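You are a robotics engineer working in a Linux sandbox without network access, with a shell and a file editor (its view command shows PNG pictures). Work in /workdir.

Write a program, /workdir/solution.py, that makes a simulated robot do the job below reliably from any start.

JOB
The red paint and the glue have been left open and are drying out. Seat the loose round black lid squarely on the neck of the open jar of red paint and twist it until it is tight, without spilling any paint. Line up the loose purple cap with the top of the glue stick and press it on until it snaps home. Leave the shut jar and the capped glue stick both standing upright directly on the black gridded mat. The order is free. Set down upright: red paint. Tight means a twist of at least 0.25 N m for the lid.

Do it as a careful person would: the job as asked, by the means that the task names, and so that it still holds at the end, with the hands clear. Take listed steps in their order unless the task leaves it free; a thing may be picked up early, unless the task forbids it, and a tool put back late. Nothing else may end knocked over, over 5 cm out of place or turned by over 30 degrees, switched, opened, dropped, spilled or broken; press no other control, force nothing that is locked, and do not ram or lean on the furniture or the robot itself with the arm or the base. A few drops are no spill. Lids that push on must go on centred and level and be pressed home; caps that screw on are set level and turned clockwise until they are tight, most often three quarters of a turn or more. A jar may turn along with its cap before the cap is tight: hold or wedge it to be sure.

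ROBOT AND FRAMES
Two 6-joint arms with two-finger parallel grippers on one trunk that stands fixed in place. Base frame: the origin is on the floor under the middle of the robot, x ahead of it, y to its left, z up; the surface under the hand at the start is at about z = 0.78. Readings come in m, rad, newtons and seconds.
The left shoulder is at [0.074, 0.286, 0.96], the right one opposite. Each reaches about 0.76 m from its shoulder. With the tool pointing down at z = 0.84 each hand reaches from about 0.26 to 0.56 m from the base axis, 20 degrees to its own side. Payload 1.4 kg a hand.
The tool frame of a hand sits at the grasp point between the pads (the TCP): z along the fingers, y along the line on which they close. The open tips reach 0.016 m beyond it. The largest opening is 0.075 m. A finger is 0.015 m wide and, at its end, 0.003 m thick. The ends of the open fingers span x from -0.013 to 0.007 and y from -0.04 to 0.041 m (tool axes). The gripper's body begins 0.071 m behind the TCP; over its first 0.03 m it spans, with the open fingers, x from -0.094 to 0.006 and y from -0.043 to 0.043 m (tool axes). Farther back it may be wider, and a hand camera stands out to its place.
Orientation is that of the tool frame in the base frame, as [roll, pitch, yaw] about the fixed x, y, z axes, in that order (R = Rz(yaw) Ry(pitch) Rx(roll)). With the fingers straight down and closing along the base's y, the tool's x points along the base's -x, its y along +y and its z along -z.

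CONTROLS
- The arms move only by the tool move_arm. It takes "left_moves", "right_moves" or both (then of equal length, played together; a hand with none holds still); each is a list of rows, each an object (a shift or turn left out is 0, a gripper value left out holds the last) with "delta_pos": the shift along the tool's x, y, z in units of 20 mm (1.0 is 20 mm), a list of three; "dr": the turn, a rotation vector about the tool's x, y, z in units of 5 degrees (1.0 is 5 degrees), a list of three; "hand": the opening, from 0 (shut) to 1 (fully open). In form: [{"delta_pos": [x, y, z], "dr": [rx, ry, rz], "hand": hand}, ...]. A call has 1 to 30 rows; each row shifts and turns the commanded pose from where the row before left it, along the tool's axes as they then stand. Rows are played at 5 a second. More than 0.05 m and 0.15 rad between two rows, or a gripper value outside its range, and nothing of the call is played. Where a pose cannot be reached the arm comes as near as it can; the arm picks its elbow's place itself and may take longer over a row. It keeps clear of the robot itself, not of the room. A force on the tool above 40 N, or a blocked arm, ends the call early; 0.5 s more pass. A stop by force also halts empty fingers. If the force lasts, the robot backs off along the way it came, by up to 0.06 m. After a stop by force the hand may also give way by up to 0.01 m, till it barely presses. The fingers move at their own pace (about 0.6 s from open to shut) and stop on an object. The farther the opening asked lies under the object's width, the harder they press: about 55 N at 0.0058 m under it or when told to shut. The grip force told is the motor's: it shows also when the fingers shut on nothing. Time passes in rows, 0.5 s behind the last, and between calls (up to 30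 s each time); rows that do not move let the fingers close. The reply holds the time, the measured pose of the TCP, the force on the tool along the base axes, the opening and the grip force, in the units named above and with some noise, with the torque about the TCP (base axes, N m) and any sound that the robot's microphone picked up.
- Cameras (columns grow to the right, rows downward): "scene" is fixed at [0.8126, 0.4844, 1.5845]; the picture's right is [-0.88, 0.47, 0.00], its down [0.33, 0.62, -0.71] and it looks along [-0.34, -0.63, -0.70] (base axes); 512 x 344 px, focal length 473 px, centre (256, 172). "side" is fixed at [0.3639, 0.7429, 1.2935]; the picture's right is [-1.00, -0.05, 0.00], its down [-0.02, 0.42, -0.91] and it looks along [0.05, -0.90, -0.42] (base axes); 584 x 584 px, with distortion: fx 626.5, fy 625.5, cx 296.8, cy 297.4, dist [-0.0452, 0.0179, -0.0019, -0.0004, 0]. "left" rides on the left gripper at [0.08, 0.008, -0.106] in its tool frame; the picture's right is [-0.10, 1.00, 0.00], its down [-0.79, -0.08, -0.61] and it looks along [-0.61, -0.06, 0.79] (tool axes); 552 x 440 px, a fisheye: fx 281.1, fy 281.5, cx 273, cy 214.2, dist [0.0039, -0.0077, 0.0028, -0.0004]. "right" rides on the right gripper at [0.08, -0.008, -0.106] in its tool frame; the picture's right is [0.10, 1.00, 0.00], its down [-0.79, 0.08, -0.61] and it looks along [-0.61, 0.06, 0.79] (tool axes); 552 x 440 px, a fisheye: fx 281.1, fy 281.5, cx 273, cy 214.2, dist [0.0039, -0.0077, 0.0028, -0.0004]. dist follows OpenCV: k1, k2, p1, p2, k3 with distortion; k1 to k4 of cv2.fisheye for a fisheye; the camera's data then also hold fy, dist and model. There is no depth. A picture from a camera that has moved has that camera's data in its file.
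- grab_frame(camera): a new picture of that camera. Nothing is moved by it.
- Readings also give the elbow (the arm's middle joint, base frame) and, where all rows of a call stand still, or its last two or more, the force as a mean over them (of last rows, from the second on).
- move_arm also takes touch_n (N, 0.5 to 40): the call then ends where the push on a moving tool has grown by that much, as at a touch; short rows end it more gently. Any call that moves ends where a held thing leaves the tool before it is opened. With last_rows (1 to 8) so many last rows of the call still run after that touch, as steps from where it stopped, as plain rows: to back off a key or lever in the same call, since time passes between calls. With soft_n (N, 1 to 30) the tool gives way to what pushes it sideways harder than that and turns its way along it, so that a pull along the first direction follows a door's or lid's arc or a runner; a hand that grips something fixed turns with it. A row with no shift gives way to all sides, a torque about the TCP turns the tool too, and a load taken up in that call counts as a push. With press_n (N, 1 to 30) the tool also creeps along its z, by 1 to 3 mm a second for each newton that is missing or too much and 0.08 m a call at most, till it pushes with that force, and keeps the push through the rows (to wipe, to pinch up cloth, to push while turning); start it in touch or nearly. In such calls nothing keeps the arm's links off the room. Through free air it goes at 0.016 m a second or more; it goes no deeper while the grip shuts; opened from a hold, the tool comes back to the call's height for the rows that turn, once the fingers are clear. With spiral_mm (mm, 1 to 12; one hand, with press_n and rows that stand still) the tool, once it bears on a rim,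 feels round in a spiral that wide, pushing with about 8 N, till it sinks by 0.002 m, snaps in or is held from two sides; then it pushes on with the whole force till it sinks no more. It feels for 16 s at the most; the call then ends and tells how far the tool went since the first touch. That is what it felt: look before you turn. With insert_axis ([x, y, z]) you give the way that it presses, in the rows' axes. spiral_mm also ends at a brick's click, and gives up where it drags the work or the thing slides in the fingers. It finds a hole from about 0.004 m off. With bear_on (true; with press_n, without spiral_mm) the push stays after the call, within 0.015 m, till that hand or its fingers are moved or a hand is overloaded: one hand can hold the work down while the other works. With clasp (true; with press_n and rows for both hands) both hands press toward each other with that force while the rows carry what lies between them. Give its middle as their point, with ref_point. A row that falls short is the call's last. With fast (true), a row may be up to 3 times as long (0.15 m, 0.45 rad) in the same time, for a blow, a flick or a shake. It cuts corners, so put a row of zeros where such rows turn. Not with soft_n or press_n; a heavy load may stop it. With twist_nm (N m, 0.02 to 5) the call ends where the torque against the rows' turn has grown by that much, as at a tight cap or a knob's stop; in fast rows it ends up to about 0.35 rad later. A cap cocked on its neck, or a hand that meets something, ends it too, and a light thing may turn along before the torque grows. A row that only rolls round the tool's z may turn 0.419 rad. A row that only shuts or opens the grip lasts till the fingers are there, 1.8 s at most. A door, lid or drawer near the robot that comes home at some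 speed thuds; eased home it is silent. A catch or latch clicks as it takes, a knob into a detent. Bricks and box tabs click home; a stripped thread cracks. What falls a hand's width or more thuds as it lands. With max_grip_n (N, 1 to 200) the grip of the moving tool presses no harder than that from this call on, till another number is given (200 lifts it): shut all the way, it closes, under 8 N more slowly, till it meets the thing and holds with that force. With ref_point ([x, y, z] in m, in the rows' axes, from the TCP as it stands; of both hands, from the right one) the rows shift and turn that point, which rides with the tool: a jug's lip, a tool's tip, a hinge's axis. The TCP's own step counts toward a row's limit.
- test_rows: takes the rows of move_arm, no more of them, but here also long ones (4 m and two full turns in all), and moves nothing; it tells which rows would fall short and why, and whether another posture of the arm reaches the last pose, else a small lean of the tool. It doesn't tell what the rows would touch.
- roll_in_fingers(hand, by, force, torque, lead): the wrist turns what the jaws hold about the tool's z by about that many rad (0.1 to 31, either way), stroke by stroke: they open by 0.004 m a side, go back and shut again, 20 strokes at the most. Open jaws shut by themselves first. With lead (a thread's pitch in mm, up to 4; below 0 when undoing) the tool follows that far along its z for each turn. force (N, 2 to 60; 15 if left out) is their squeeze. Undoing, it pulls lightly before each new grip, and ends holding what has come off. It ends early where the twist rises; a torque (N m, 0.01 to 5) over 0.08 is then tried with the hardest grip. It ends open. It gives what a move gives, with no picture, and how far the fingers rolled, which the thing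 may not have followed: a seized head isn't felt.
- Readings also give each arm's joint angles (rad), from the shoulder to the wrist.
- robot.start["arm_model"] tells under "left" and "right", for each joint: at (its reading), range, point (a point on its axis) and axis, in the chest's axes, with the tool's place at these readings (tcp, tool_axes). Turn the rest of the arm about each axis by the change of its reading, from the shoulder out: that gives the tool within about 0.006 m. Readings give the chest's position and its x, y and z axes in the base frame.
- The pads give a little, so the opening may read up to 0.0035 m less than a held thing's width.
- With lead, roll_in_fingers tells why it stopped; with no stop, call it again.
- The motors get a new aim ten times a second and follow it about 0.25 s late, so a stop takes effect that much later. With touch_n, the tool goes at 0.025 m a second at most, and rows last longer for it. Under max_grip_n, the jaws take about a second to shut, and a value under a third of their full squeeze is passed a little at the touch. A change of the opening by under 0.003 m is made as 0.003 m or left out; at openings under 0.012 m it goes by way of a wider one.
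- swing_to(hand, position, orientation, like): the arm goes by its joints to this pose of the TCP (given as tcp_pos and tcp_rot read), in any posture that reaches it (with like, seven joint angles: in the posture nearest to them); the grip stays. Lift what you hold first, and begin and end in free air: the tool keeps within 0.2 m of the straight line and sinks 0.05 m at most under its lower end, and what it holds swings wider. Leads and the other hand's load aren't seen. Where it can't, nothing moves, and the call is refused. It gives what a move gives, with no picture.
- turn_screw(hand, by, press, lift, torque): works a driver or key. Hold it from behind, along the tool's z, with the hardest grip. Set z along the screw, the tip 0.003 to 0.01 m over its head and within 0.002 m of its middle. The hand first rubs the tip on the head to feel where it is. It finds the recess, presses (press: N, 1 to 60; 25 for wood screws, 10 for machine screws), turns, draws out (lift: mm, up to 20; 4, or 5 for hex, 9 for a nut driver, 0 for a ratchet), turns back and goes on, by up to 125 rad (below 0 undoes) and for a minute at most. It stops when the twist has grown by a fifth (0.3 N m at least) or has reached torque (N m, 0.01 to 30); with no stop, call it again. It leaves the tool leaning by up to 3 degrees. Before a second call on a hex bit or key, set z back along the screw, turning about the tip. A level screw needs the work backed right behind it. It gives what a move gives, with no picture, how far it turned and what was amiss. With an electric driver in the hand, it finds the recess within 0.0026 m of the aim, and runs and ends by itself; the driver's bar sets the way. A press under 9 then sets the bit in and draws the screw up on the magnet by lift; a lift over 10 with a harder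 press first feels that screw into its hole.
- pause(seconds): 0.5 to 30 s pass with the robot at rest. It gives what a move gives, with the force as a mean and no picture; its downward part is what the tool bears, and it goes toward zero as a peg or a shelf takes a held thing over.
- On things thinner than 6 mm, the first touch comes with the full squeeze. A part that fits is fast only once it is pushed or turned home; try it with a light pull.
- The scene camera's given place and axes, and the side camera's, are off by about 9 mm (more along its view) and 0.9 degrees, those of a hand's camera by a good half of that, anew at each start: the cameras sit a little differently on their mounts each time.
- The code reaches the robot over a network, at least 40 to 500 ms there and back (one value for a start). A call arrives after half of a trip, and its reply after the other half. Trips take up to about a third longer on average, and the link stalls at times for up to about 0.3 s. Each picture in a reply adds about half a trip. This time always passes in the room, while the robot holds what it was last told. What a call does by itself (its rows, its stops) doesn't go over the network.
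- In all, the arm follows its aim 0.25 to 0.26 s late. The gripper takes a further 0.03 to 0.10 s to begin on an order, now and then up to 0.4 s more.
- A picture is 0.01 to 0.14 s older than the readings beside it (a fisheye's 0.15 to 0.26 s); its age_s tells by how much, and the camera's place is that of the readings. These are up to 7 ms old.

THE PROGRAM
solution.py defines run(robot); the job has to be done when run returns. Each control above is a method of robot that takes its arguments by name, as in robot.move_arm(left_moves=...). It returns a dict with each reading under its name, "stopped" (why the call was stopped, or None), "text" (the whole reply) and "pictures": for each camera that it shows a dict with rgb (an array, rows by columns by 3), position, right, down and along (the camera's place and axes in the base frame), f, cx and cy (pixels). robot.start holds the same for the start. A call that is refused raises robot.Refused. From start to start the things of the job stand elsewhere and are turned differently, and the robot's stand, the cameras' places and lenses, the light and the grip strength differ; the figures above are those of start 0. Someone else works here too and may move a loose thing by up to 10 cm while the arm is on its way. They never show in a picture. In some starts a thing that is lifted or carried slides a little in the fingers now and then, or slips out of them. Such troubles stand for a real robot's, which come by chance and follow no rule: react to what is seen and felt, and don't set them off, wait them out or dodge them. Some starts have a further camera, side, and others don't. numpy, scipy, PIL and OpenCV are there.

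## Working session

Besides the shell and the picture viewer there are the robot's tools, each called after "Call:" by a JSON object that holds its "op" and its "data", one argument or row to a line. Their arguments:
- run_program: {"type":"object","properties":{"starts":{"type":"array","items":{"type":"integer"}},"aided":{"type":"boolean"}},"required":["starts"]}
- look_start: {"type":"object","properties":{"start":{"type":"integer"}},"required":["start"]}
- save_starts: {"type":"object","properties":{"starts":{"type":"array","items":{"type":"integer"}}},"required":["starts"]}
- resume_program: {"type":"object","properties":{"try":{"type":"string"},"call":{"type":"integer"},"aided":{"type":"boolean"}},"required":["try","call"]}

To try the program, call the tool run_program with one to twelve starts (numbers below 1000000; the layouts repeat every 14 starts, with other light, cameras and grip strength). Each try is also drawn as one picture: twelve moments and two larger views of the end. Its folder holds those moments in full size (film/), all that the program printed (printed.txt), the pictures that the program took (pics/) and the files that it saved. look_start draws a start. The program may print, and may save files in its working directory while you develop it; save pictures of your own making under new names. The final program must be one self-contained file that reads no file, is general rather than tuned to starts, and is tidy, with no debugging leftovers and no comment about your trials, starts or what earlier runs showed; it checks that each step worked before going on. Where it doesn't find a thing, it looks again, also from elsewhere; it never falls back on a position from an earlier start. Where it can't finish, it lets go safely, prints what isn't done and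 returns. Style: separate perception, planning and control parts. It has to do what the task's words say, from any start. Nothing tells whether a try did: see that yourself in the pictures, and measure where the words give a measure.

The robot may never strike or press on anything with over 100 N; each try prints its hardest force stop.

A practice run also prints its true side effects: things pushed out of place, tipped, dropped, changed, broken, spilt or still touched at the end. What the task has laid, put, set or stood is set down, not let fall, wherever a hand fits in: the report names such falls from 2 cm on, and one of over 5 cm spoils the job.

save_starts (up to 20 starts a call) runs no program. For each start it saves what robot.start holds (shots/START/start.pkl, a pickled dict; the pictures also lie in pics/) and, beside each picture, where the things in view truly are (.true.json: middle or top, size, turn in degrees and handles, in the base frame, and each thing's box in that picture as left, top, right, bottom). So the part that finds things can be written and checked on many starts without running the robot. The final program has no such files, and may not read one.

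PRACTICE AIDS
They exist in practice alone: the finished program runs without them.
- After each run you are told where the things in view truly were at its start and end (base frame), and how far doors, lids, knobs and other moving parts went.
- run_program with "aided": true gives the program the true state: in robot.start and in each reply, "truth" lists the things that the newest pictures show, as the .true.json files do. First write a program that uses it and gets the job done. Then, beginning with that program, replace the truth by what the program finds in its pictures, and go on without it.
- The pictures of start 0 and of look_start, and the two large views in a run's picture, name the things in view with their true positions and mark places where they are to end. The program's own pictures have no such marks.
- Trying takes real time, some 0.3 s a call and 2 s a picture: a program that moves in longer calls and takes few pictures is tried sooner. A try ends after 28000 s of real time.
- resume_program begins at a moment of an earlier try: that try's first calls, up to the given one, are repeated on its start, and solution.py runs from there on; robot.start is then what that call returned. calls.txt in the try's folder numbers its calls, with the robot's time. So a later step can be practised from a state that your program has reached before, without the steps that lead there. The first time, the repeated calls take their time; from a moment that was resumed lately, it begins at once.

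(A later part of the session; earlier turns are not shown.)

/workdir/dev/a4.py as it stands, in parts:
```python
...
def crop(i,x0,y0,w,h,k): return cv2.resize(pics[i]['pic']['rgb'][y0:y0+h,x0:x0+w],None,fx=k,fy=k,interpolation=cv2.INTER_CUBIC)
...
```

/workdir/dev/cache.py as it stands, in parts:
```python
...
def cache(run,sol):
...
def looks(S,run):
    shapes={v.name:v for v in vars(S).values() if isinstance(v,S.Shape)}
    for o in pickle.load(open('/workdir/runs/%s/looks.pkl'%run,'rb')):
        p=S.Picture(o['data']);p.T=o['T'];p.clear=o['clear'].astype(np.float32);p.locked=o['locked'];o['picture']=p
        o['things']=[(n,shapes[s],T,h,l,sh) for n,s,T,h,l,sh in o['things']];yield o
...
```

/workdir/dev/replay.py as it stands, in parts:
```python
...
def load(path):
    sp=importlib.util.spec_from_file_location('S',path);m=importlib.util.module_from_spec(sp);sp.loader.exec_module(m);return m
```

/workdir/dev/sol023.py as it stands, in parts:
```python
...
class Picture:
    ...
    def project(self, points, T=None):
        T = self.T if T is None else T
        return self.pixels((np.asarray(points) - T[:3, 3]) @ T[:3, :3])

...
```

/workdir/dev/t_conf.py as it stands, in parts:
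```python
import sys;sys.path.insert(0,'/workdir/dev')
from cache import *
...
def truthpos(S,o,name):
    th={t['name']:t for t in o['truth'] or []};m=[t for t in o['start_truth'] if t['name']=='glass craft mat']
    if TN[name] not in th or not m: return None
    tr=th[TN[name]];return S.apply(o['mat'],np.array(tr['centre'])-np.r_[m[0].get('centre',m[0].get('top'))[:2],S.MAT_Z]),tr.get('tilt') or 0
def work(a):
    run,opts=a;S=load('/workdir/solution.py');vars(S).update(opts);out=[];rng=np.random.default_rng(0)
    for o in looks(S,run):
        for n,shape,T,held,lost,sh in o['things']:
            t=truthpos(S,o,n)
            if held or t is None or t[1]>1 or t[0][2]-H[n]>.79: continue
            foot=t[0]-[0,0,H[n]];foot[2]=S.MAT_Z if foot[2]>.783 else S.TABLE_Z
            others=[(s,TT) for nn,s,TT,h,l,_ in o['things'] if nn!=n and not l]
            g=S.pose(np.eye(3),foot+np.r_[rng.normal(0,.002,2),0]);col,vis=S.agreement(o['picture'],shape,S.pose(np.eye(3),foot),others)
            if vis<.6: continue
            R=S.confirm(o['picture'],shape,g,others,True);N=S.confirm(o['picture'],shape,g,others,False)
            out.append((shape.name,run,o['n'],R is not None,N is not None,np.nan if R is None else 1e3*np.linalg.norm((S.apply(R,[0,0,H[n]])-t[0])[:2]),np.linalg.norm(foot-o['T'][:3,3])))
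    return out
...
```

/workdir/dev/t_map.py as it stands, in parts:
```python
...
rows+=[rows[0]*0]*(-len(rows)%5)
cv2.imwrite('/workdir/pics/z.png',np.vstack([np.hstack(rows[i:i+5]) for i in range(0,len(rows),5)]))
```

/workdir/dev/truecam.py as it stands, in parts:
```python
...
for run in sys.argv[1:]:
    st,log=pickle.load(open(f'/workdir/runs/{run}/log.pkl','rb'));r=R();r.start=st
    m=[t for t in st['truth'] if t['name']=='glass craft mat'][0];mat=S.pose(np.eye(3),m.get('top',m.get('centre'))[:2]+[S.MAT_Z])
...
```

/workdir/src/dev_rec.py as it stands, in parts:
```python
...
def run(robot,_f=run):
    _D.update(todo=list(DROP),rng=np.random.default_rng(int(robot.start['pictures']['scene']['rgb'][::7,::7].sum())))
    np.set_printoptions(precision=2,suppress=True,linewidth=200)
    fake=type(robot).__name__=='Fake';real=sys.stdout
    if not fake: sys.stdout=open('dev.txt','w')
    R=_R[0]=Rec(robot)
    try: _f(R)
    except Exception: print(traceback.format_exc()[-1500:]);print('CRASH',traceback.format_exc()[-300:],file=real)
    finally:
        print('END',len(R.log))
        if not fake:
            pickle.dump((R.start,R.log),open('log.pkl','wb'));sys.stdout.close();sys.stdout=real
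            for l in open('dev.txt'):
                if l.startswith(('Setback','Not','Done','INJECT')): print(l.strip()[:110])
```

Call:
{"op": "run_program", "data": {
  "starts": [25,26,27,28,29,30],
  "aided": true
}}

```text
start 25: the program ran to its end; ended at 2440 s after 1491 calls; force stops 0; side effects: none; picture: runs/023_start25/film.png
truly, at the start (base frame, m): brick red paint jar middle [0.41, -0.037, 0.809], turned 153.0 degrees; glass craft mat top [0.695, -0.05, 0.786], turned -90.0 degrees; glue stick middle [0.43, -0.14, 0.82], turned -38.0 degrees; glue stick cap middle [0.43, -0.2, 0.793], turned -90.0 degrees; lid middle [0.43, 0.15, 0.786], turned -90.0 degrees; brown crayon twist knob middle [0.547, -0.194, 0.794], turned to 1260.0 degrees (shut 0.0, open 1260.0); brown crayon middle [0.579, -0.154, 0.794], turned -129.0 degrees; brown crayon stick middle [0.613, -0.112, 0.794], slid to 0.028 (shut 0.0, open 0.028); wet paste panel middle [0.57, -0.375, 0.782], turned -96.0 degrees; glazed brick panel middle [0.575, 0.28, 0.782], turned -85.0 degrees
truly, at the end (base frame, m): brick red paint jar middle [0.58, 0.135, 0.815], turned 131.0 degrees; glass craft mat top [0.695, -0.05, 0.786], turned -90.0 degrees; glue stick middle [0.439, -0.134, 0.82], turned -37.0 degrees; blank grey board middle [0.565, 0.43, 0.781], turned -93.0 degrees; wet paste panel middle [0.57, -0.375, 0.782], turned -96.0 degrees; paste spreader middle [0.575, 0.55, 0.784], turned -12.0 degrees; glazed brick panel middle [0.575, 0.28, 0.782], turned -85.0 degrees; brown crayon twist knob middle [0.547, -0.194, 0.794], turned to 1260.0 degrees (shut 0.0, open 1260.0); heat tool switch middle [0.645, -0.591, 0.84], slid to -0.0 (shut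 0.0, open 0.014); blank grey board middle [0.655, 0.435, 0.781], turned -86.0 degrees; heat tool middle [0.649, -0.574, 0.807], turned -102.0 degrees; lid middle [0.58, 0.135, 0.842], turned -41.0 degrees; brown crayon middle [0.579, -0.154, 0.794], turned -129.0 degrees; backing board middle [0.67, 0.295, 0.781], turned -94.0 degrees; brown crayon cap middle [0.68, -0.24, 0.806], turned -90.0 degrees; glue stick cap middle [0.387, -0.049, 0.793], turned 104.0 degrees
truly, parts that move: brown crayon twist knob turns from 0 (shut) to 1260 (open) degrees: 1260 at the start, 1260 to 1260 on the way, 1260 at the end; brown crayon stick slides from 0 (shut) to 28 (open) mm: 28 at the start, 28 to 28 on the way, 28 at the end; heat tool switch slides from 0 (shut) to 14 (open) mm: -0 at the start, -0 to -0 on the way, -0 at the end; white crayon twist knob turns from 0 (shut) to 1260 (open) degrees: 630 at the start, 630 to 630 on the way, 630 at the end; black crayon twist knob turns from 0 (shut) to 1260 (open) degrees: 630 at the start, 630 to 630 on the way, 630 at the end
INJECT cap 25 43
Setback: the cap slipped out of the fingers.
Setback: the cap does not go onto the glue stick.
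Setback: the cap does not go onto the glue stick.
INJECT lid 7 30
Setback: the lid slipped out of the fingers.
Setback: the paint jar is not where it was.
INJECT paint jar 6 16
Setback: the paint jar slipped out of the fingers.
Setback: the cap does not go onto the glue stick.
Setback: the cap does not go onto the glue stick.
Setback: the cap does not go onto the glue stick.
Setback: the cap does not go onto the glue stick.
Setback: the cap does not go onto the glue stick.
Setback: the cap does not go onto the glue stick.
Not done: press the cap onto the glue stick; stand the glue stick on the mat.

start 26: the program ran to its end; ended at 2529 s after 1339 calls; force stops 0; side effects: none; picture: runs/023_start26/film.png
truly, at the start (base frame, m): brick red paint jar middle [0.326, 0.137, 0.809], turned 9.0 degrees; glass craft mat top [0.695, 0.0, 0.786], turned -90.0 degrees; glue stick middle [0.415, 0.014, 0.82], turned 38.0 degrees; lid middle [0.43, 0.2, 0.786], turned -90.0 degrees; glue stick cap middle [0.43, -0.15, 0.793], turned -90.0 degrees; brown crayon twist knob middle [0.547, -0.144, 0.794], turned to 1260.0 degrees (shut 0.0, open 1260.0); brown crayon middle [0.579, -0.104, 0.794], turned -129.0 degrees; glazed brick panel middle [0.575, 0.33, 0.782], turned -85.0 degrees; brown crayon stick middle [0.613, -0.062, 0.794], slid to 0.028 (shut 0.0, open 0.028)
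truly, at the end (base frame, m): brick red paint jar middle [0.58, 0.19, 0.815], turned -28.0 degrees; glass craft mat top [0.695, 0.0, 0.786], turned -90.0 degrees; glue stick middle [0.436, 0.003, 0.82], turned 41.0 degrees; blank grey board middle [0.565, 0.48, 0.781], turned -93.0 degrees; glazed brick panel middle [0.575, 0.33, 0.782], turned -85.0 degrees; wet paste panel middle [0.57, -0.325, 0.782], turned -96.0 degrees; lid middle [0.58, 0.19, 0.841], turned -53.0 degrees; paste spreader middle [0.575, 0.6, 0.784], turned -12.0 degrees; heat tool switch middle [0.645, -0.541, 0.84], slid to -0.0 (shut 0.0, open 0.014); blank grey board middle [0.655, 0.485, 0.781], turned -86.0 degrees; heat tool middle [0.649, -0.524, 0.807], turned -102.0 degrees; brown crayon twist knob middle [0.547, -0.144, 0.794], turned to 1260.0 degrees (shut 0.0, open 1260.0); backing board middle [0.67, 0.345, 0.781], turned -94.0 degrees; glue stick cap middle [0.349, -0.027, 0.793], turned 42.0 degrees
truly, parts that move: brown crayon twist knob turns from 0 (shut) to 1260 (open) degrees: 1260 at the start, 1260 to 1260 on the way, 1260 at the end; brown crayon stick slides from 0 (shut) to 28 (open) mm: 28 at the start, 28 to 28 on the way, 28 at the end; heat tool switch slides from 0 (shut) to 14 (open) mm: -0 at the start, -0 to -0 on the way, -0 at the end; white crayon twist knob turns from 0 (shut) to 1260 (open) degrees: 630 at the start, 630 to 630 on the way, 630 at the end; black crayon twist knob turns from 0 (shut) to 1260 (open) degrees: 630 at the start, 630 to 630 on the way, 630 at the end
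INJECT cap 13 30
Setback: the cap slipped out of the fingers.
Setback: the cap does not go onto the glue stick.
Setback: the cap does not go onto the glue stick.
INJECT lid 5 23
Setback: the lid slipped out of the fingers.
INJECT paint jar 23 32
Setback: the paint jar slipped out of the fingers.
Setback: the cap does not go onto the glue stick.
Setback: the cap does not go onto the glue stick.
Setback: the cap does not go onto the glue stick.
Setback: the cap does not go onto the glue stick.
Setback: the cap does not go onto the glue stick.
Setback: the cap does not go onto the glue stick.
Not done: press the cap onto the glue stick; stand the glue stick on the mat.

start 27: the program ran to its end; ended at 2409 s after 1461 calls; force stops 0; side effects: none; picture: runs/023_start27/film.png
truly, at the start (base frame, m): brick red paint jar middle [0.413, -0.018, 0.809], turned 45.0 degrees; glass craft mat top [0.695, -0.05, 0.786], turned -90.0 degrees; glue stick middle [0.421, -0.136, 0.82], turned 106.0 degrees; glue stick cap middle [0.43, -0.2, 0.793], turned -90.0 degrees; lid middle [0.43, 0.15, 0.786], turned -90.0 degrees; brown crayon twist knob middle [0.547, -0.194, 0.794], turned to 1260.0 degrees (shut 0.0, open 1260.0); brown crayon middle [0.579, -0.154, 0.794], turned -129.0 degrees; brown crayon stick middle [0.613, -0.112, 0.794], slid to 0.028 (shut 0.0, open 0.028); wet paste panel middle [0.57, -0.375, 0.782], turned -96.0 degrees; glazed brick panel middle [0.575, 0.28, 0.782], turned -85.0 degrees; brown crayon cap middle [0.68, -0.24, 0.806], turned -90.0 degrees
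truly, at the end (base frame, m): brick red paint jar middle [0.586, 0.139, 0.815], turned 16.0 degrees; glass craft mat top [0.695, -0.05, 0.786], turned -90.0 degrees; glue stick middle [0.427, -0.134, 0.82], turned 106.0 degrees; blank grey board middle [0.565, 0.43, 0.781], turned -93.0 degrees; wet paste panel middle [0.57, -0.375, 0.782], turned -96.0 degrees; glue stick cap middle [0.459, -0.218, 0.793], turned 99.0 degrees; paste spreader middle [0.575, 0.55, 0.784], turned -12.0 degrees; glazed brick panel middle [0.575, 0.28, 0.782], turned -85.0 degrees; brown crayon twist knob middle [0.547, -0.194, 0.794], turned to 1260.0 degrees (shut 0.0, open 1260.0); heat tool switch middle [0.645, -0.591, 0.84], slid to -0.0 (shut 0.0, open 0.014); blank grey board middle [0.655, 0.435, 0.781], turned -86.0 degrees; heat tool middle [0.649, -0.574, 0.807], turned -102.0 degrees; lid middle [0.586, 0.139, 0.842], turned -45.0 degrees; backing board middle [0.67, 0.295, 0.781], turned -94.0 degrees; brown crayon middle [0.579, -0.154, 0.794], turned -129.0 degrees; brown crayon cap middle [0.68, -0.24, 0.806], turned -90.0 degrees
truly, parts that move: brown crayon twist knob turns from 0 (shut) to 1260 (open) degrees: 1260 at the start, 1260 to 1260 on the way, 1260 at the end; brown crayon stick slides from 0 (shut) to 28 (open) mm: 28 at the start, 28 to 28 on the way, 28 at the end; heat tool switch slides from 0 (shut) to 14 (open) mm: -0 at the start, -0 to -0 on the way, -0 at the end; white crayon twist knob turns from 0 (shut) to 1260 (open) degrees: 630 at the start, 630 to 630 on the way, 630 at the end; black crayon twist knob turns from 0 (shut) to 1260 (open) degrees: 630 at the start, 630 to 630 on the way, 630 at the end
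INJECT cap 24 38
Setback: the cap slipped out of the fingers.
Setback: the cap does not go onto the glue stick.
Setback: the cap does not go onto the glue stick.
INJECT lid 13 28
Setback: the lid slipped out of the fingers.
INJECT paint jar 11 17
Setback: the paint jar slipped out of the fingers.
Setback: the cap does not go onto the glue stick.
Setback: the cap does not go onto the glue stick.
Setback: the cap does not go onto the glue stick.
Setback: the cap does not go onto the glue stick.
Setback: the cap does not go onto the glue stick.
Setback: the cap does not go onto the glue stick.
Not done: press the cap onto the glue stick; stand the glue stick on the mat.

start 28: the program ran to its end; ended at 607 s after 314 calls; force stops 0; side effects: none; picture: runs/023_start28/film.png
truly, at the start (base frame, m): brick red paint jar middle [0.373, -0.089, 0.809], turned 8.0 degrees; glass craft mat top [0.695, -0.1, 0.786], turned -90.0 degrees; glue stick middle [0.354, -0.172, 0.82], turned 173.0 degrees; glue stick cap middle [0.43, -0.25, 0.793], turned -90.0 degrees; lid middle [0.43, 0.1, 0.786], turned -90.0 degrees; brown crayon twist knob middle [0.547, -0.244, 0.794], turned to 1260.0 degrees (shut 0.0, open 1260.0); blank grey board middle [0.565, 0.38, 0.781], turned -93.0 degrees; glazed brick panel middle [0.575, 0.23, 0.782], turned -85.0 degrees; brown crayon middle [0.579, -0.204, 0.794], turned -129.0 degrees; brown crayon stick middle [0.613, -0.162, 0.794], slid to 0.028 (shut 0.0, open 0.028); paste spreader middle [0.575, 0.5, 0.784], turned -12.0 degrees; blank grey board middle [0.655, 0.385, 0.781], turned -86.0 degrees; backing board middle [0.67, 0.245, 0.781], turned -94.0 degrees; wet paste panel middle [0.57, -0.425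, 0.782], turned -96.0 degrees
truly, at the end (base frame, m): brick red paint jar middle [0.581, -0.086, 0.815], turned -56.0 degrees; glass craft mat top [0.695, -0.1, 0.786], turned -90.0 degrees; glue stick middle [0.57, -0.304, 0.826], turned 125.0 degrees; glue stick cap middle [0.57, -0.304, 0.862], turned -104.0 degrees; wet paste panel middle [0.57, -0.425, 0.782], turned -96.0 degrees; blank grey board middle [0.565, 0.38, 0.781], turned -93.0 degrees; paste spreader middle [0.575, 0.5, 0.784], turned -12.0 degrees; brown crayon twist knob middle [0.547, -0.244, 0.794], turned to 1260.0 degrees (shut 0.0, open 1260.0); glazed brick panel middle [0.575, 0.23, 0.782], turned -85.0 degrees; brown crayon middle [0.579, -0.204, 0.794], turned -129.0 degrees; blank grey board middle [0.655, 0.385, 0.781], turned -86.0 degrees; heat tool switch middle [0.645, -0.641, 0.84], slid to -0.0 (shut 0.0, open 0.014); brown crayon cap middle [0.68, -0.29, 0.806], turned -90.0 degrees; heat tool middle [0.649, -0.624, 0.807], turned -102.0 degrees; brown crayon stick middle [0.613, -0.162, 0.794], slid to 0.028 (shut 0.0, open 0.028); backing board middle [0.67, 0.245, 0.781], turned -94.0 degrees
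truly, parts that move: brown crayon twist knob turns from 0 (shut) to 1260 (open) degrees: 1260 at the start, 1260 to 1260 on the way, 1260 at the end; brown crayon stick slides from 0 (shut) to 28 (open) mm: 28 at the start, 28 to 28 on the way, 28 at the end; heat tool switch slides from 0 (shut) to 14 (open) mm: -0 at the start, -0 to -0 on the way, -0 at the end; white crayon twist knob turns from 0 (shut) to 1260 (open) degrees: 630 at the start, 630 to 630 on the way, 630 at the end
INJECT cap 18 24
Setback: the cap slipped out of the fingers.
INJECT glue stick 17 32
Setback: the glue stick slipped out of the fingers.
INJECT lid 18 31
Setback: the lid slipped out of the fingers.
Setback: the paint jar is not where it was.
Setback: the paint jar is not where it was.
INJECT paint jar 20 27
Setback: the paint jar slipped out of the fingers.
Done: jar and glue stick are shut and stand on the mat.

start 29: the program ran to its end; ended at 559 s after 242 calls; force stops 0; side effects: none; picture: runs/023_start29/film.png
truly, at the start (base frame, m): brick red paint jar middle [0.403, -0.006, 0.809], turned 116.0 degrees; glass craft mat top [0.645, -0.05, 0.786], turned -90.0 degrees; glue stick middle [0.426, -0.149, 0.82], turned -133.0 degrees; glue stick cap middle [0.38, -0.2, 0.793], turned -90.0 degrees; brown crayon twist knob middle [0.497, -0.194, 0.794], turned to 1260.0 degrees (shut 0.0, open 1260.0); brown crayon middle [0.529, -0.154, 0.794], turned -129.0 degrees; blank grey board middle [0.515, 0.43, 0.781], turned -93.0 degrees; wet paste panel middle [0.52, -0.375, 0.782], turned -96.0 degrees; brown crayon stick middle [0.563, -0.112, 0.794], slid to 0.028 (shut 0.0, open 0.028); paste spreader middle [0.525, 0.55, 0.784], turned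 -12.0 degrees; glazed brick panel middle [0.525, 0.28, 0.782], turned -85.0 degrees; brown crayon cap middle [0.63, -0.24, 0.806], turned -90.0 degrees; lid middle [0.38, 0.15, 0.786], turned -90.0 degrees; blank grey board middle [0.605, 0.435, 0.781], turned -86.0 degrees; ruined brick wall panel middle [0.663, -0.095, 0.79], turned -104.0 degrees; backing board middle [0.62, 0.295, 0.781], turned -94.0 degrees
truly, at the end (base frame, m): brick red paint jar middle [0.403, -0.006, 0.809], turned 116.0 degrees; glass craft mat top [0.645, -0.05, 0.786], turned -90.0 degrees; glue stick middle [0.514, -0.254, 0.826], turned -153.0 degrees; glue stick cap middle [0.514, -0.254, 0.862], turned -128.0 degrees; blank grey board middle [0.515, 0.43, 0.781], turned -93.0 degrees; wet paste panel middle [0.52, -0.375, 0.782], turned -96.0 degrees; paste spreader middle [0.525, 0.55, 0.784], turned -12.0 degrees; glazed brick panel middle [0.525, 0.28, 0.782], turned -85.0 degrees; heat tool switch middle [0.595, -0.591, 0.84], slid to -0.0 (shut 0.0, open 0.014); brown crayon twist knob middle [0.497, -0.194, 0.794], turned to 1260.0 degrees (shut 0.0, open 1260.0); blank grey board middle [0.605, 0.435, 0.781], turned -86.0 degrees; heat tool middle [0.599, -0.574, 0.807], turned -102.0 degrees; backing board middle [0.62, 0.295, 0.781], turned -94.0 degrees; brown crayon cap middle [0.63, -0.24, 0.806], turned -90.0 degrees; brown crayon middle [0.529, -0.154, 0.794], turned -129.0 degrees; press crank middle [0.715, 0.607, 0.92], turned to 0.0 degrees (shut -10.0, open 739.0)
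truly, parts that move: brown crayon twist knob turns from 0 (shut) to 1260 (open) degrees: 1260 at the start, 1260 to 1260 on the way, 1260 at the end; brown crayon stick slides from 0 (shut) to 28 (open) mm: 28 at the start, 28 to 28 on the way, 28 at the end; heat tool switch slides from 0 (shut) to 14 (open) mm: -0 at the start, -0 to -0 on the way, -0 at the end; white crayon twist knob turns from 0 (shut) to 1260 (open) degrees: 630 at the start, 630 to 630 on the way, 630 at the end; press crank turns from -10 (shut) to 739 (open) degrees: 0 at the start, 0 to 0 on the way, 0 at the end; red crayon twist knob turns from 0 (shut) to 1260 (open) degrees: 630 at the start, 630 to 630 on the way, 630 at the end
INJECT cap 2 22
Setback: the cap slipped out of the fingers.
INJECT glue stick 15 27
Setback: the glue stick slipped out of the fingers.
INJECT lid 17 27
Setback: the lid slipped out of the fingers.
Setback: the lid is not where it was.
Setback: the lid is not where it was.
Setback: the lid is not where it was.
Setback: the lid is not where it was.
Setback: the lid is not where it was.
Setback: the lid is not where it was.
Setback: the lid is not where it was.
Setback: the lid is not where it was.
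Not done: seat the lid on the jar; run the lid down; twist the lid tight; stand the jar on the mat.

start 30: the program ran to its end; ended at 3312 s after 2071 calls; force stops 0; side effects: none; picture: runs/023_start30/film.png
truly, at the start (base frame, m): brick red paint jar middle [0.353, 0.047, 0.809], turned -171.0 degrees; glass craft mat top [0.695, -0.05, 0.786], turned -90.0 degrees; glue stick middle [0.423, -0.16, 0.82], turned 68.0 degrees; glue stick cap middle [0.43, -0.2, 0.793], turned -90.0 degrees; lid middle [0.43, 0.15, 0.786], turned -90.0 degrees; brown crayon twist knob middle [0.547, -0.194, 0.794], turned to 1260.0 degrees (shut 0.0, open 1260.0); brown crayon middle [0.579, -0.154, 0.794], turned -129.0 degrees; brown crayon stick middle [0.613, -0.112, 0.794], slid to 0.028 (shut 0.0, open 0.028); wet paste panel middle [0.57, -0.375, 0.782], turned -96.0 degrees; glazed brick panel middle [0.575, 0.28, 0.782], turned -85.0 degrees; brown crayon cap middle [0.68, -0.24, 0.806], turned -90.0 degrees
truly, at the end (base frame, m): brick red paint jar middle [0.341, 0.051, 0.809], turned -170.0 degrees; glass craft mat top [0.695, -0.05, 0.786], turned -90.0 degrees; glue stick middle [0.432, -0.157, 0.82], turned 67.0 degrees; glue stick cap middle [0.464, -0.238, 0.793], turned 53.0 degrees; wet paste panel middle [0.57, -0.375, 0.782], turned -96.0 degrees; blank grey board middle [0.565, 0.43, 0.781], turned -93.0 degrees; glazed brick panel middle [0.575, 0.28, 0.782], turned -85.0 degrees; brown crayon twist knob middle [0.547, -0.194, 0.794], turned to 1260.0 degrees (shut 0.0, open 1260.0); heat tool switch middle [0.645, -0.591, 0.84], slid to -0.0 (shut 0.0, open 0.014); blank grey board middle [0.655, 0.435, 0.781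], turned -86.0 degrees; heat tool middle [0.649, -0.574, 0.807], turned -102.0 degrees; brown crayon middle [0.579, -0.154, 0.794], turned -129.0 degrees; backing board middle [0.67, 0.295, 0.781], turned -94.0 degrees; brown crayon cap middle [0.68, -0.24, 0.806], turned -90.0 degrees; lid middle [0.372, -0.055, 0.786], turned 61.0 degrees
truly, parts that move: brown crayon twist knob turns from 0 (shut) to 1260 (open) degrees: 1260 at the start, 1260 to 1260 on the way, 1260 at the end; brown crayon stick slides from 0 (shut) to 28 (open) mm: 28 at the start, 28 to 28 on the way, 28 at the end; heat tool switch slides from 0 (shut) to 14 (open) mm: -0 at the start, -0 to -0 on the way, -0 at the end; white crayon twist knob turns from 0 (shut) to 1260 (open) degrees: 630 at the start, 630 to 630 on the way, 630 at the end
INJECT cap 25 42
Setback: the cap slipped out of the fingers.
Setback: the cap is not where it was.
Setback: the cap does not go onto the glue stick.
INJECT lid 20 24
Setback: the lid slipped out of the fingers.
Setback: the lid does not go onto the paint jar.
Setback while clearing the hands: the lid is not where it was.
Setback: the lid does not go onto the paint jar.
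Setback while clearing the hands: the lid is not where it was.
Setback: the cap does not go onto the glue stick.
Setback: the cap does not go onto the glue stick.
Setback: the cap does not go onto the glue stick.
Setback: the lid does not go onto the paint jar.
Setback while clearing the hands: the lid is not where it was.
Setback: the lid does not go onto the paint jar.
Setback: the lid is not where it was.
Setback: the cap does not go onto the glue stick.
Setback: the cap does not go onto the glue stick.
Setback: the right hand does not get round the cap.
Setback: the lid does not go onto the paint jar.
Setback while clearing the hands: the lid is not where it was.
Setback: the lid does not go onto the paint jar.
Setback while clearing the hands: the lid is not where it was.
Setback: the lid does not go onto the paint jar.
Setback while clearing the hands: the lid is not where it was.
Not done: press the cap onto the glue stick; stand the glue stick on the mat; seat the lid on the jar; run the
```

```bash
cd /workdir && cat > dev/drops.py <<'E'
import sys,pickle,re,numpy as np
TN={'paint jar':'brick red paint jar','glue stick':'glue stick','lid':'lid','cap':'glue stick cap'}
for run in sys.argv[1:]:
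    st,log=pickle.load(open(run+'/log.pkl','rb'));n=0
    for l in open(run+'/dev.txt'):
        m=re.match(r'> (\d+)',l)
        if m: n=int(m.group(1))
        if l.startswith('INJECT'):
            name=re.match(r'INJECT (.*) \d+ \d+',l).group(1);hand=list(log[n][1])[0][:-6];p=log[n+1][2][hand+'_tcp_pos']
            tr=next(((i+1,t) for i in range(n+2,len(log)) for t in log[i][2].get('truth',[]) if t['name']==TN[name] and log[i][0]=='grab_frame'),None)
            print(run[-11:],n,name,'from',np.round(p,3),'->',tr and (tr[0],tr[1]['centre'],'tilt',tr[1].get('tilt')))
E
python3 dev/drops.py runs/023_start*; grep -A12 "INJECT cap" runs/023_start25/dev.txt | sed -E 's/jar [^|]*\| //; s/lid [^|]*\| //' | cut -c1-200;  grep -A16 "INJECT lid" runs/023_start29/dev.txt | sed -E 's/jar [^|]*\| //; s/stick [^|]*\| //' | cut -c1-200
```

```text
023_start25 32 cap from [ 0.434 -0.157  0.9  ] -> (41, [0.452, -0.238, 0.793], 'tilt', 180)
023_start25 320 lid from [0.429 0.131 0.875] -> (329, [0.428, 0.15, 0.786], 'tilt', 0)
023_start25 447 paint jar from [0.366 0.044 0.873] -> (457, [0.378, 0.016, 0.809], 'tilt', 0)
023_start26 33 cap from [ 0.425 -0.08   0.904] -> (40, [0.403, -0.165, 0.793], 'tilt', 180)
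023_start26 348 lid from [0.421 0.194 0.874] -> (357, [0.429, 0.2, 0.786], 'tilt', 0)
023_start26 474 paint jar from [0.579 0.189 0.879] -> (483, [0.55, 0.186, 0.815], 'tilt', 0)
023_start27 31 cap from [ 0.424 -0.149  0.901] -> (38, [0.454, -0.213, 0.793], 'tilt', 180)
023_start27 346 lid from [0.418 0.049 0.873] -> (355, [0.423, 0.107, 0.786], 'tilt', 0)
023_start27 443 paint jar from [0.347 0.068 0.866] -> (452, [0.342, 0.067, 0.809], 'tilt', 0)
023_start28 32 cap from [ 0.357 -0.171  0.9  ] -> (41, [0.467, -0.283, 0.793], 'tilt', 0)
023_start28 76 glue stick from [ 0.527 -0.277  0.861] -> (85, [0.474, -0.242, 0.82], 'tilt', 0)
023_start28 113 lid from [ 0.379 -0.056  0.878] -> (123, [0.374, 0.012, 0.786], 'tilt', 0)
023_start28 281 paint jar from [ 0.582 -0.085  0.873] -> (290, [0.556, -0.09, 0.815], 'tilt', 0)
023_start29 32 cap from [ 0.382 -0.196  0.886] -> (41, [0.379, -0.207, 0.793], 'tilt', 0)
023_start29 77 glue stick from [ 0.499 -0.245  0.865] -> (86, [0.449, -0.237, 0.82], 'tilt', 0)
023_start29 113 lid from [0.404 0.003 0.877] -> (123, [0.395, 0.045, 0.786], 'tilt', 0)
023_start30 32 cap from [ 0.427 -0.166  0.901] -> (41, [0.459, -0.298, 0.792], 'tilt', 90)
023_start30 180 lid from [0.35  0.038 0.875] -> (189, [0.361, 0.136, 0.786], 'tilt', 180)
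INJECT cap 25 43
   !! 33 move_arm None ['heard: thud']
Setback: the cap slipped out of the fingers.
> 34 clear_hands
> 39 cap_glue
> 39 find glue stick cap
  look 41 r lock 0.9/0.1 | stick +73/83/83/100 e[0.4 0.4 -0.1] | cap +28/65/81/100 +37/86/81/100 e[-0.2 0.4 -0.2] t0/180
  = 41 transfer (right 0.140 0.150 [ 0.42 -0.14  0.84] 0.408) 0.1s
> 41 reach right cap 0.017 0.150 0.140 0.045
  look 43 r lock 1.1/0.1 | stick +119/83/91/100 e[0.5 0.6 -0.0] | cap +57/81/90/100 +55/80/91/100 +55/80/92/100 e[-0.1 0.5 -0.2] t0/180
  look 45 r lock 0.6/0.2 | stick +146/78/94/100 e[0.1 0.2 0.1] | cap +65/76/92/100 +65/75/92/100 +L64/66/88/100 e[0.2 0.6 -0.2] t0/180
  settle 2 [0.3 -0.9 -3.4] -> [-0.5 -0.2 -0.5 0.1 0.2 -0.2]
> 47 take right cap
INJECT lid 17 27
Setback: the lid slipped out of the fingers.
> 115 clear_hands
> 121 seat_lid
> 121 find paint jar lid
  look 123 l lock 0.7/0.2 | lid +61/95/97/100 +60/94/98/100 +26/68/78/86 e[0.5 -0.2 0.4]
  = 123 transfer (right 0.140 1.613 [0.4  0.01 0.83] 0.740) 0.2s
> 124 reach right lid 0.011 1.613 0.140 0.067
  look 127 r lock 1.2/0.2 | lid +55/81/95/59 e[-0.2 0.1 0.4]
  look 129 r lock 1.1/0.1 | lid -64/98/84/10
Setback: the lid is not where it was.
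> 129 clear_hands
> 135 seat_lid
> 135 find paint jar lid
  look 137 l lock 0.4/0.1 | lid +57/92/98/100 +57/92/98/100 e[0.5 -0.4 0.4]
  = 137 transfer (right 0.140 1.613 [0.4  0.01 0.83] 0.740) 0.2s
> 138 reach right lid 0.011 1.613 0.140 0.067
```

```bash
cd /workdir && cat > dev/crop.py <<'E'
"""crops round a thing's true box: python3 dev/crop.py name run:n,n ..."""
import sys,pickle,cv2,numpy as np
name=sys.argv[1];ims=[]
for a in sys.argv[2:]:
    run,ns=a.split(':');st,log=pickle.load(open(f'/workdir/runs/{run}/log.pkl','rb'))
    for n in ns.split(','):
        r=log[int(n)-1][2];p=list(r['pictures'].values())[0];t=[t for t in r['truth'] if t['name']==name]
        if not t: continue
        b=t[0].get('box') or list(t[0]['boxes'].values())[0];c=np.array([(b[0]+b[2])/2,(b[1]+b[3])/2]);h=max(b[2]-b[0],b[3]-b[1])*.9
        im=cv2.warpAffine(p['rgb'][...,::-1],np.array([[125/h,0,125-c[0]*125/h],[0,125/h,125-c[1]*125/h]]),(250,250),flags=cv2.INTER_CUBIC)
        im=(255*(im/255)**.7).astype(np.uint8);cv2.putText(im,'%s %s t%s'%(run[-2:],n,t[0].get('tilt')),(5,15),0,.5,(0,255,0),1);ims.append(im)
n=6;ims+=[ims[0]*0]*(-len(ims)%n)
cv2.imwrite('/workdir/pics/z.png',np.vstack([np.hstack(ims[i:i+n]) for i in range(0,len(ims),n)]))
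E
python3 - <<'E'
import pickle
st,log=pickle.load(open('/workdir/runs/023_start25/log.pkl','rb'));print([t for t in log[40][2]['truth'] if 'cap' in t['name']])
E
grep -A22 "INJECT cap" runs/023_start30/dev.txt | sed -E 's/jar [^|]*\| //; s/lid [^|]*\| //; s/stick [^|]*\| //' | cut -c1-200;grep -A12 "INJECT lid" runs/023_start30/dev.txt | grep look| cut -c1-20; grep -A12 "INJECT cap" runs/023_start2[6789]/dev.txt | grep look | cut -c1-40
```

```text
[{'name': 'glue stick cap', 'centre': [0.452, -0.238, 0.793], 'size': [0.023, 0.023, 0.026], 'yaw': 79.0, 'tilt': 180, 'foot_top_z': [0.78, 0.806]}, {'name': 'brown crayon cap', 'centre': [0.68, -0.24, 0.806], 'size': [0.015, 0.015, 0.04], 'yaw': -90.0, 'tilt': 0, 'foot_top_z': [0.786, 0.826]}]
INJECT cap 25 42
Setback: the cap slipped out of the fingers.
> 34 clear_hands
> 39 cap_glue
> 39 find glue stick cap
  look 41 r lock 0.5/0.1 | cap -11/26/69/100 +L44/98/85/100 +L42/93/86/100 e[0.5 -0.4 -0.7] t90/90
  = 41 transfer (right -0.576 -1.518 [ 0.43 -0.16  0.84] 0.359) 0.0s
> 41 reach right cap 0.017 -1.518 -0.576 0.045
  look 43 r lock 1.2/0.3 | cap +L66/88/89/100 +L70/89/89/100 +L70/89/89/100 e[-0.1 -0.0 -0.7] t90/90
  look 45 r lock 0.3/0.2 | cap +L73/74/92/100 +L74/75/92/100 +L74/75/92/100 e[0.3 -1.3 -0.4] t90/90
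Setback: the cap is not where it was.
> 45 clear_hands
> 50 cap_glue
> 50 find glue stick cap
  = 50 transfer (right -0.471 -1.513 [ 0.43 -0.16  0.84] 0.359) 0.0s
> 50 reach right cap 0.017 -1.513 -0.471 0.045
  look 52 r lock 0.8/0.1 | cap +L67/88/90/100 +L67/88/90/100 +L67/88/90/100 e[0.1 -1.2 -0.3] t90/90
  look 54 r lock 0.2/0.1 | cap +L80/80/94/100 +L79/80/94/100 +L79/79/94/100 e[0.2 -1.2 0.0] t90/90
  settle 1 [1.4 0.2 -2.1] -> [0.9 -0.4 -1.3 0.1 0.1 -0.0]
> 55 take right cap
  look 59 r lock 0.7/0.0 | cap* 43>42/40 e[0.1 -1.6 1.0] t90/90
> 59 bring right [ 0.43 -0.16  0.88] 0.359
  look 62 r lock 1.4/0.1 | cap* 37>35/39 e[-0.8 -0.5 0.1] t0/180
  look 189 l lock 0.
  look 193 r lock 1.
  look 195 r lock 1.
  look 201 r lock 1.
runs/023_start26/dev.txt-  look 40 r loc
runs/023_start26/dev.txt-  look 42 r loc
runs/023_start26/dev.txt-  look 44 r loc
runs/023_start27/dev.txt-  look 38 r loc
runs/023_start27/dev.txt-  look 40 r loc
runs/023_start27/dev.txt-  look 42 r loc
runs/023_start28/dev.txt-  look 41 r loc
runs/023_start28/dev.txt-  look 43 r loc
runs/023_start28/dev.txt-  look 45 r loc
runs/023_start28/dev.txt-  look 53 r loc
runs/023_start29/dev.txt-  look 41 r loc
runs/023_start29/dev.txt-  look 43 r loc
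runs/023_start29/dev.txt-  look 45 r loc
runs/023_start29/dev.txt-  look 51 r loc
```

```bash
cd /workdir && cat > dev/fast.py <<'E'
"""camera poses of all looks of a run without the scene work, cached"""
import sys;sys.path.insert(0,'/workdir/dev')
from cache import *
import cache as C
def cache_to(run,sol,stop):
    f=C.replay
    C.replay=lambda run,sol,hook:f(run,sol,stop,hook=hook)
    C.cache(run,sol);C.replay=f
if __name__=='__main__':
    from multiprocessing import Pool
    Pool(2).starmap(cache_to,[(a.split(':')[0],sys.argv[1],int(a.split(':')[1])) for a in sys.argv[2:]])
E
time python3 dev/fast.py dev/sol023.py 023_start25:70 023_start26:70 023_start27:70 023_start28:135 023_start29:135 023_start30:215
cat > dev/crop.py <<'E'
"""crops round a thing: python3 dev/crop.py name run:n,n ..."""
import sys;sys.path.insert(0,'/workdir/dev')
from t_conf import *
S=load('/workdir/solution.py');name=sys.argv[1];ims=[]
for a in sys.argv[2:]:
    run,ns=a.split(':');ns=list(map(int,ns.split(',')))
    for o in looks(S,run):
        t=truthpos(S,o,name)
        if o['n'] not in ns or t is None: continue
        p=o['picture'];c=p.project(t[0]);h=p.focal[0]*(.024 if name=='cap' else .04)/np.linalg.norm(t[0]-p.T[:3,3])
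        im=cv2.warpAffine(p.rgb[...,::-1],np.array([[125/h,0,125-c[0]*125/h],[0,125/h,125-c[1]*125/h]]),(250,250),flags=cv2.INTER_CUBIC)
        im=(255*(im.clip(0,255)/255)**.7).astype(np.uint8);cv2.putText(im,'%s %s t%s'%(run[-2:],o['n'],t[1]),(5,15),0,.5,(0,255,0),1);ims.append(im)
n=6;ims+=[ims[0]*0]*(-len(ims)%n)
cv2.imwrite('/workdir/pics/z%s.png'%name,np.vstack([np.hstack(ims[i:i+n]) for i in range(0,len(ims),n)]))
E
python3 dev/crop.py cap 023_start25:24,26,41,43,45 023_start26:40,42,44 023_start27:38,40,42 023_start28:41,43,45 023_start30:41,43,45,52; python3 dev/crop.py lid 023_start30:189,193,195,201 023_start29:123,127,129 023_start28:123,125,126,127,128,129; python3 -c "
import cv2,numpy as np;cv2.imwrite('pics/z.png',np.vstack([cv2.imread('pics/zcap.png'),cv2.imread('pics/zlid.png')]))"
```

```text
real	0m41.902s
user	1m9.718s
sys	0m3.167s
```

View /workdir/pics/z.png

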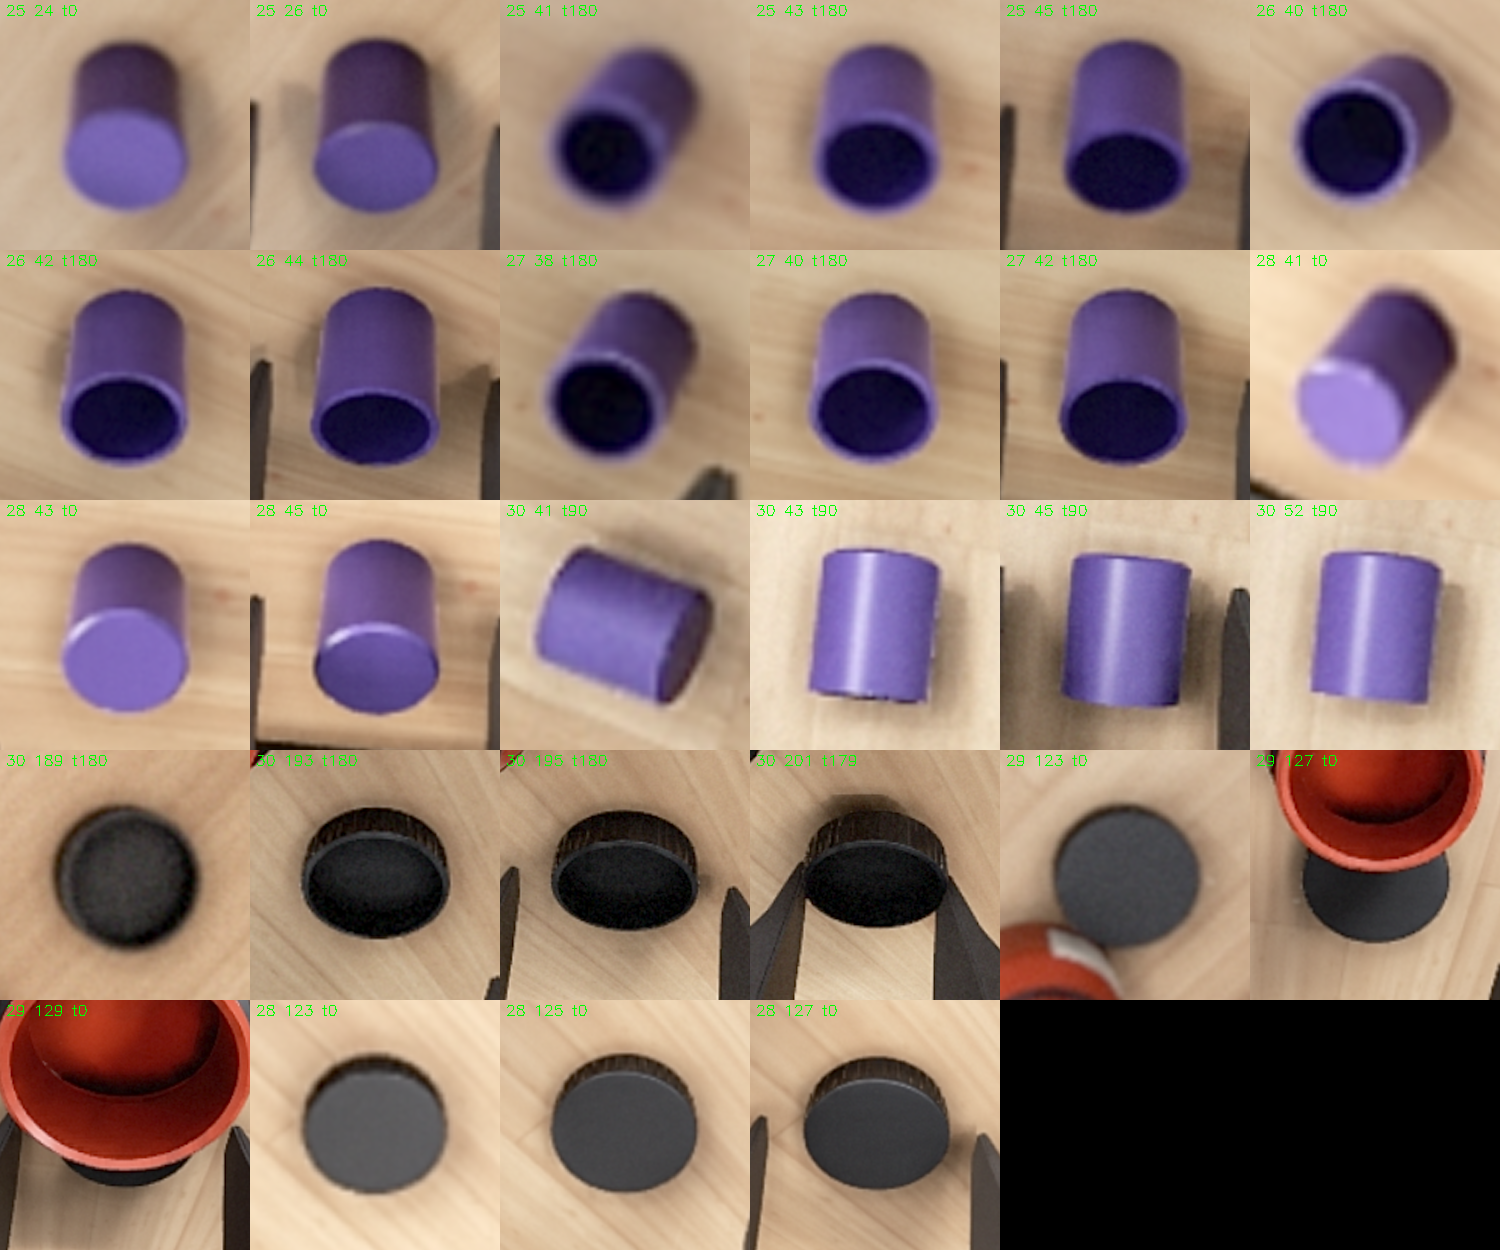

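```bash
cd /workdir && grep -B5 "paint jar is not where" runs/023_start25/dev.txt runs/023_start28/dev.txt -h | sed -E 's/stick [^|]*\|? //' | cut -c1-190; for r in 25 26 27 28 29; do grep -E "lower .* lid" runs/023_start$r/dev.txt | cut -c1-100; done; grep -E "lower .* cap|push_cap" runs/023_start2[89]/dev.txt -h | cut -c1-100; grep -B4 -m1 "clearing" runs/023_start30/dev.txt | cut -c1-200
```

```text
> 375 take right paint jar
  bear 378 28.0 z -4.1 [-1.6 -2.5 26. ] gap 44.2
  bear 380 0 z -0.8 [-1.9 -1.2  2.1] gap 44.2
> 380 release right
  look 383 r lock 1.2/0.0 | jar -46/23/93/100 | -0.2]
Setback: the paint jar is not where it was.
--
> 162 find paint jar
  = 162 transfer (right 0.140 0.583 [ 0.37 -0.09  0.78] 0.582) 0.0s
> 162 reach right paint jar 0.058 1.246 0.140 0.067
  look 164 r lock 1.1/0.2 | jar +57/37/88/100 e[0.2 2.3 0.0]
  look 166 r lock 1.2/0.2 | jar -59/29/86/100
Setback: the paint jar is not where it was.
--
> 180 take right paint jar
  bear 183 28.0 z -4.1 [-1.2 -0.6 25.7] gap 44.1
  bear 185 0 z -1.3 [-2.4 -0.9  3.5] gap 44.1
> 185 release right
  look 188 r lock 0.9/0.1 | jar -29/14/88/100
Setback: the paint jar is not where it was.
  lower 353 lid tilt 20 edge 58.1 aim [0.0 0.0 0.0] got [5.5 1.2 0.3]
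  lower 363 lid tilt 20 edge 58.1 aim [0.0 0.0 0.0] got [0.3 -0.3 -5.9]
  lower 372 lid tilt 8 edge 58.1 aim [0.0 0.0 0.0] got [0.0 -0.1 -6.1]
  lower 377 lid tilt 14 edge 58.1 aim [0.0 0.0 0.0] got [-0.4 0.0 -6.1]
  lower 148 lid tilt 8 edge 58.1 aim [0.0 0.0 0.0] got [2.4 0.0 -0.7]
  lower 157 lid tilt 8 edge 58.1 aim [-0.2 -0.0 0.0] got [0.8 0.3 -5.9]
  lower 59 cap tilt 8 edge 78.7 aim [0.0 0.0 0.0] got [-0.1 -0.1 -7.5]
  = 63 push_cap True 0.0s
  lower 60 cap tilt 20 edge 78.7 aim [0.0 0.0 0.0] got [-0.7 0.3 -7.7]
  = 64 push_cap True 0.0s
> 327 set_down right [ 0.44 -0.04  0.78] 0.601
  look 328 r lock 0.4/0.2 | jar +151/62/90/100 e[-0.0 -0.1 -0.6] | stick +68/60/71/55 e[-0.2 0.2 -0.2] | lid* 103>104/103 e[-1.3 -0.3 1.1] t0/180
> 330 release right
  look 333 r lock 0.9/0.1 | jar +167/76/91/100 e[-0.1 -0.2 -0.1] | stick +148/74/84/100 e[0.1 -0.1 0.0] | lid -35/29/98/100
Setback while clearing the hands: the lid is not where it was.
```

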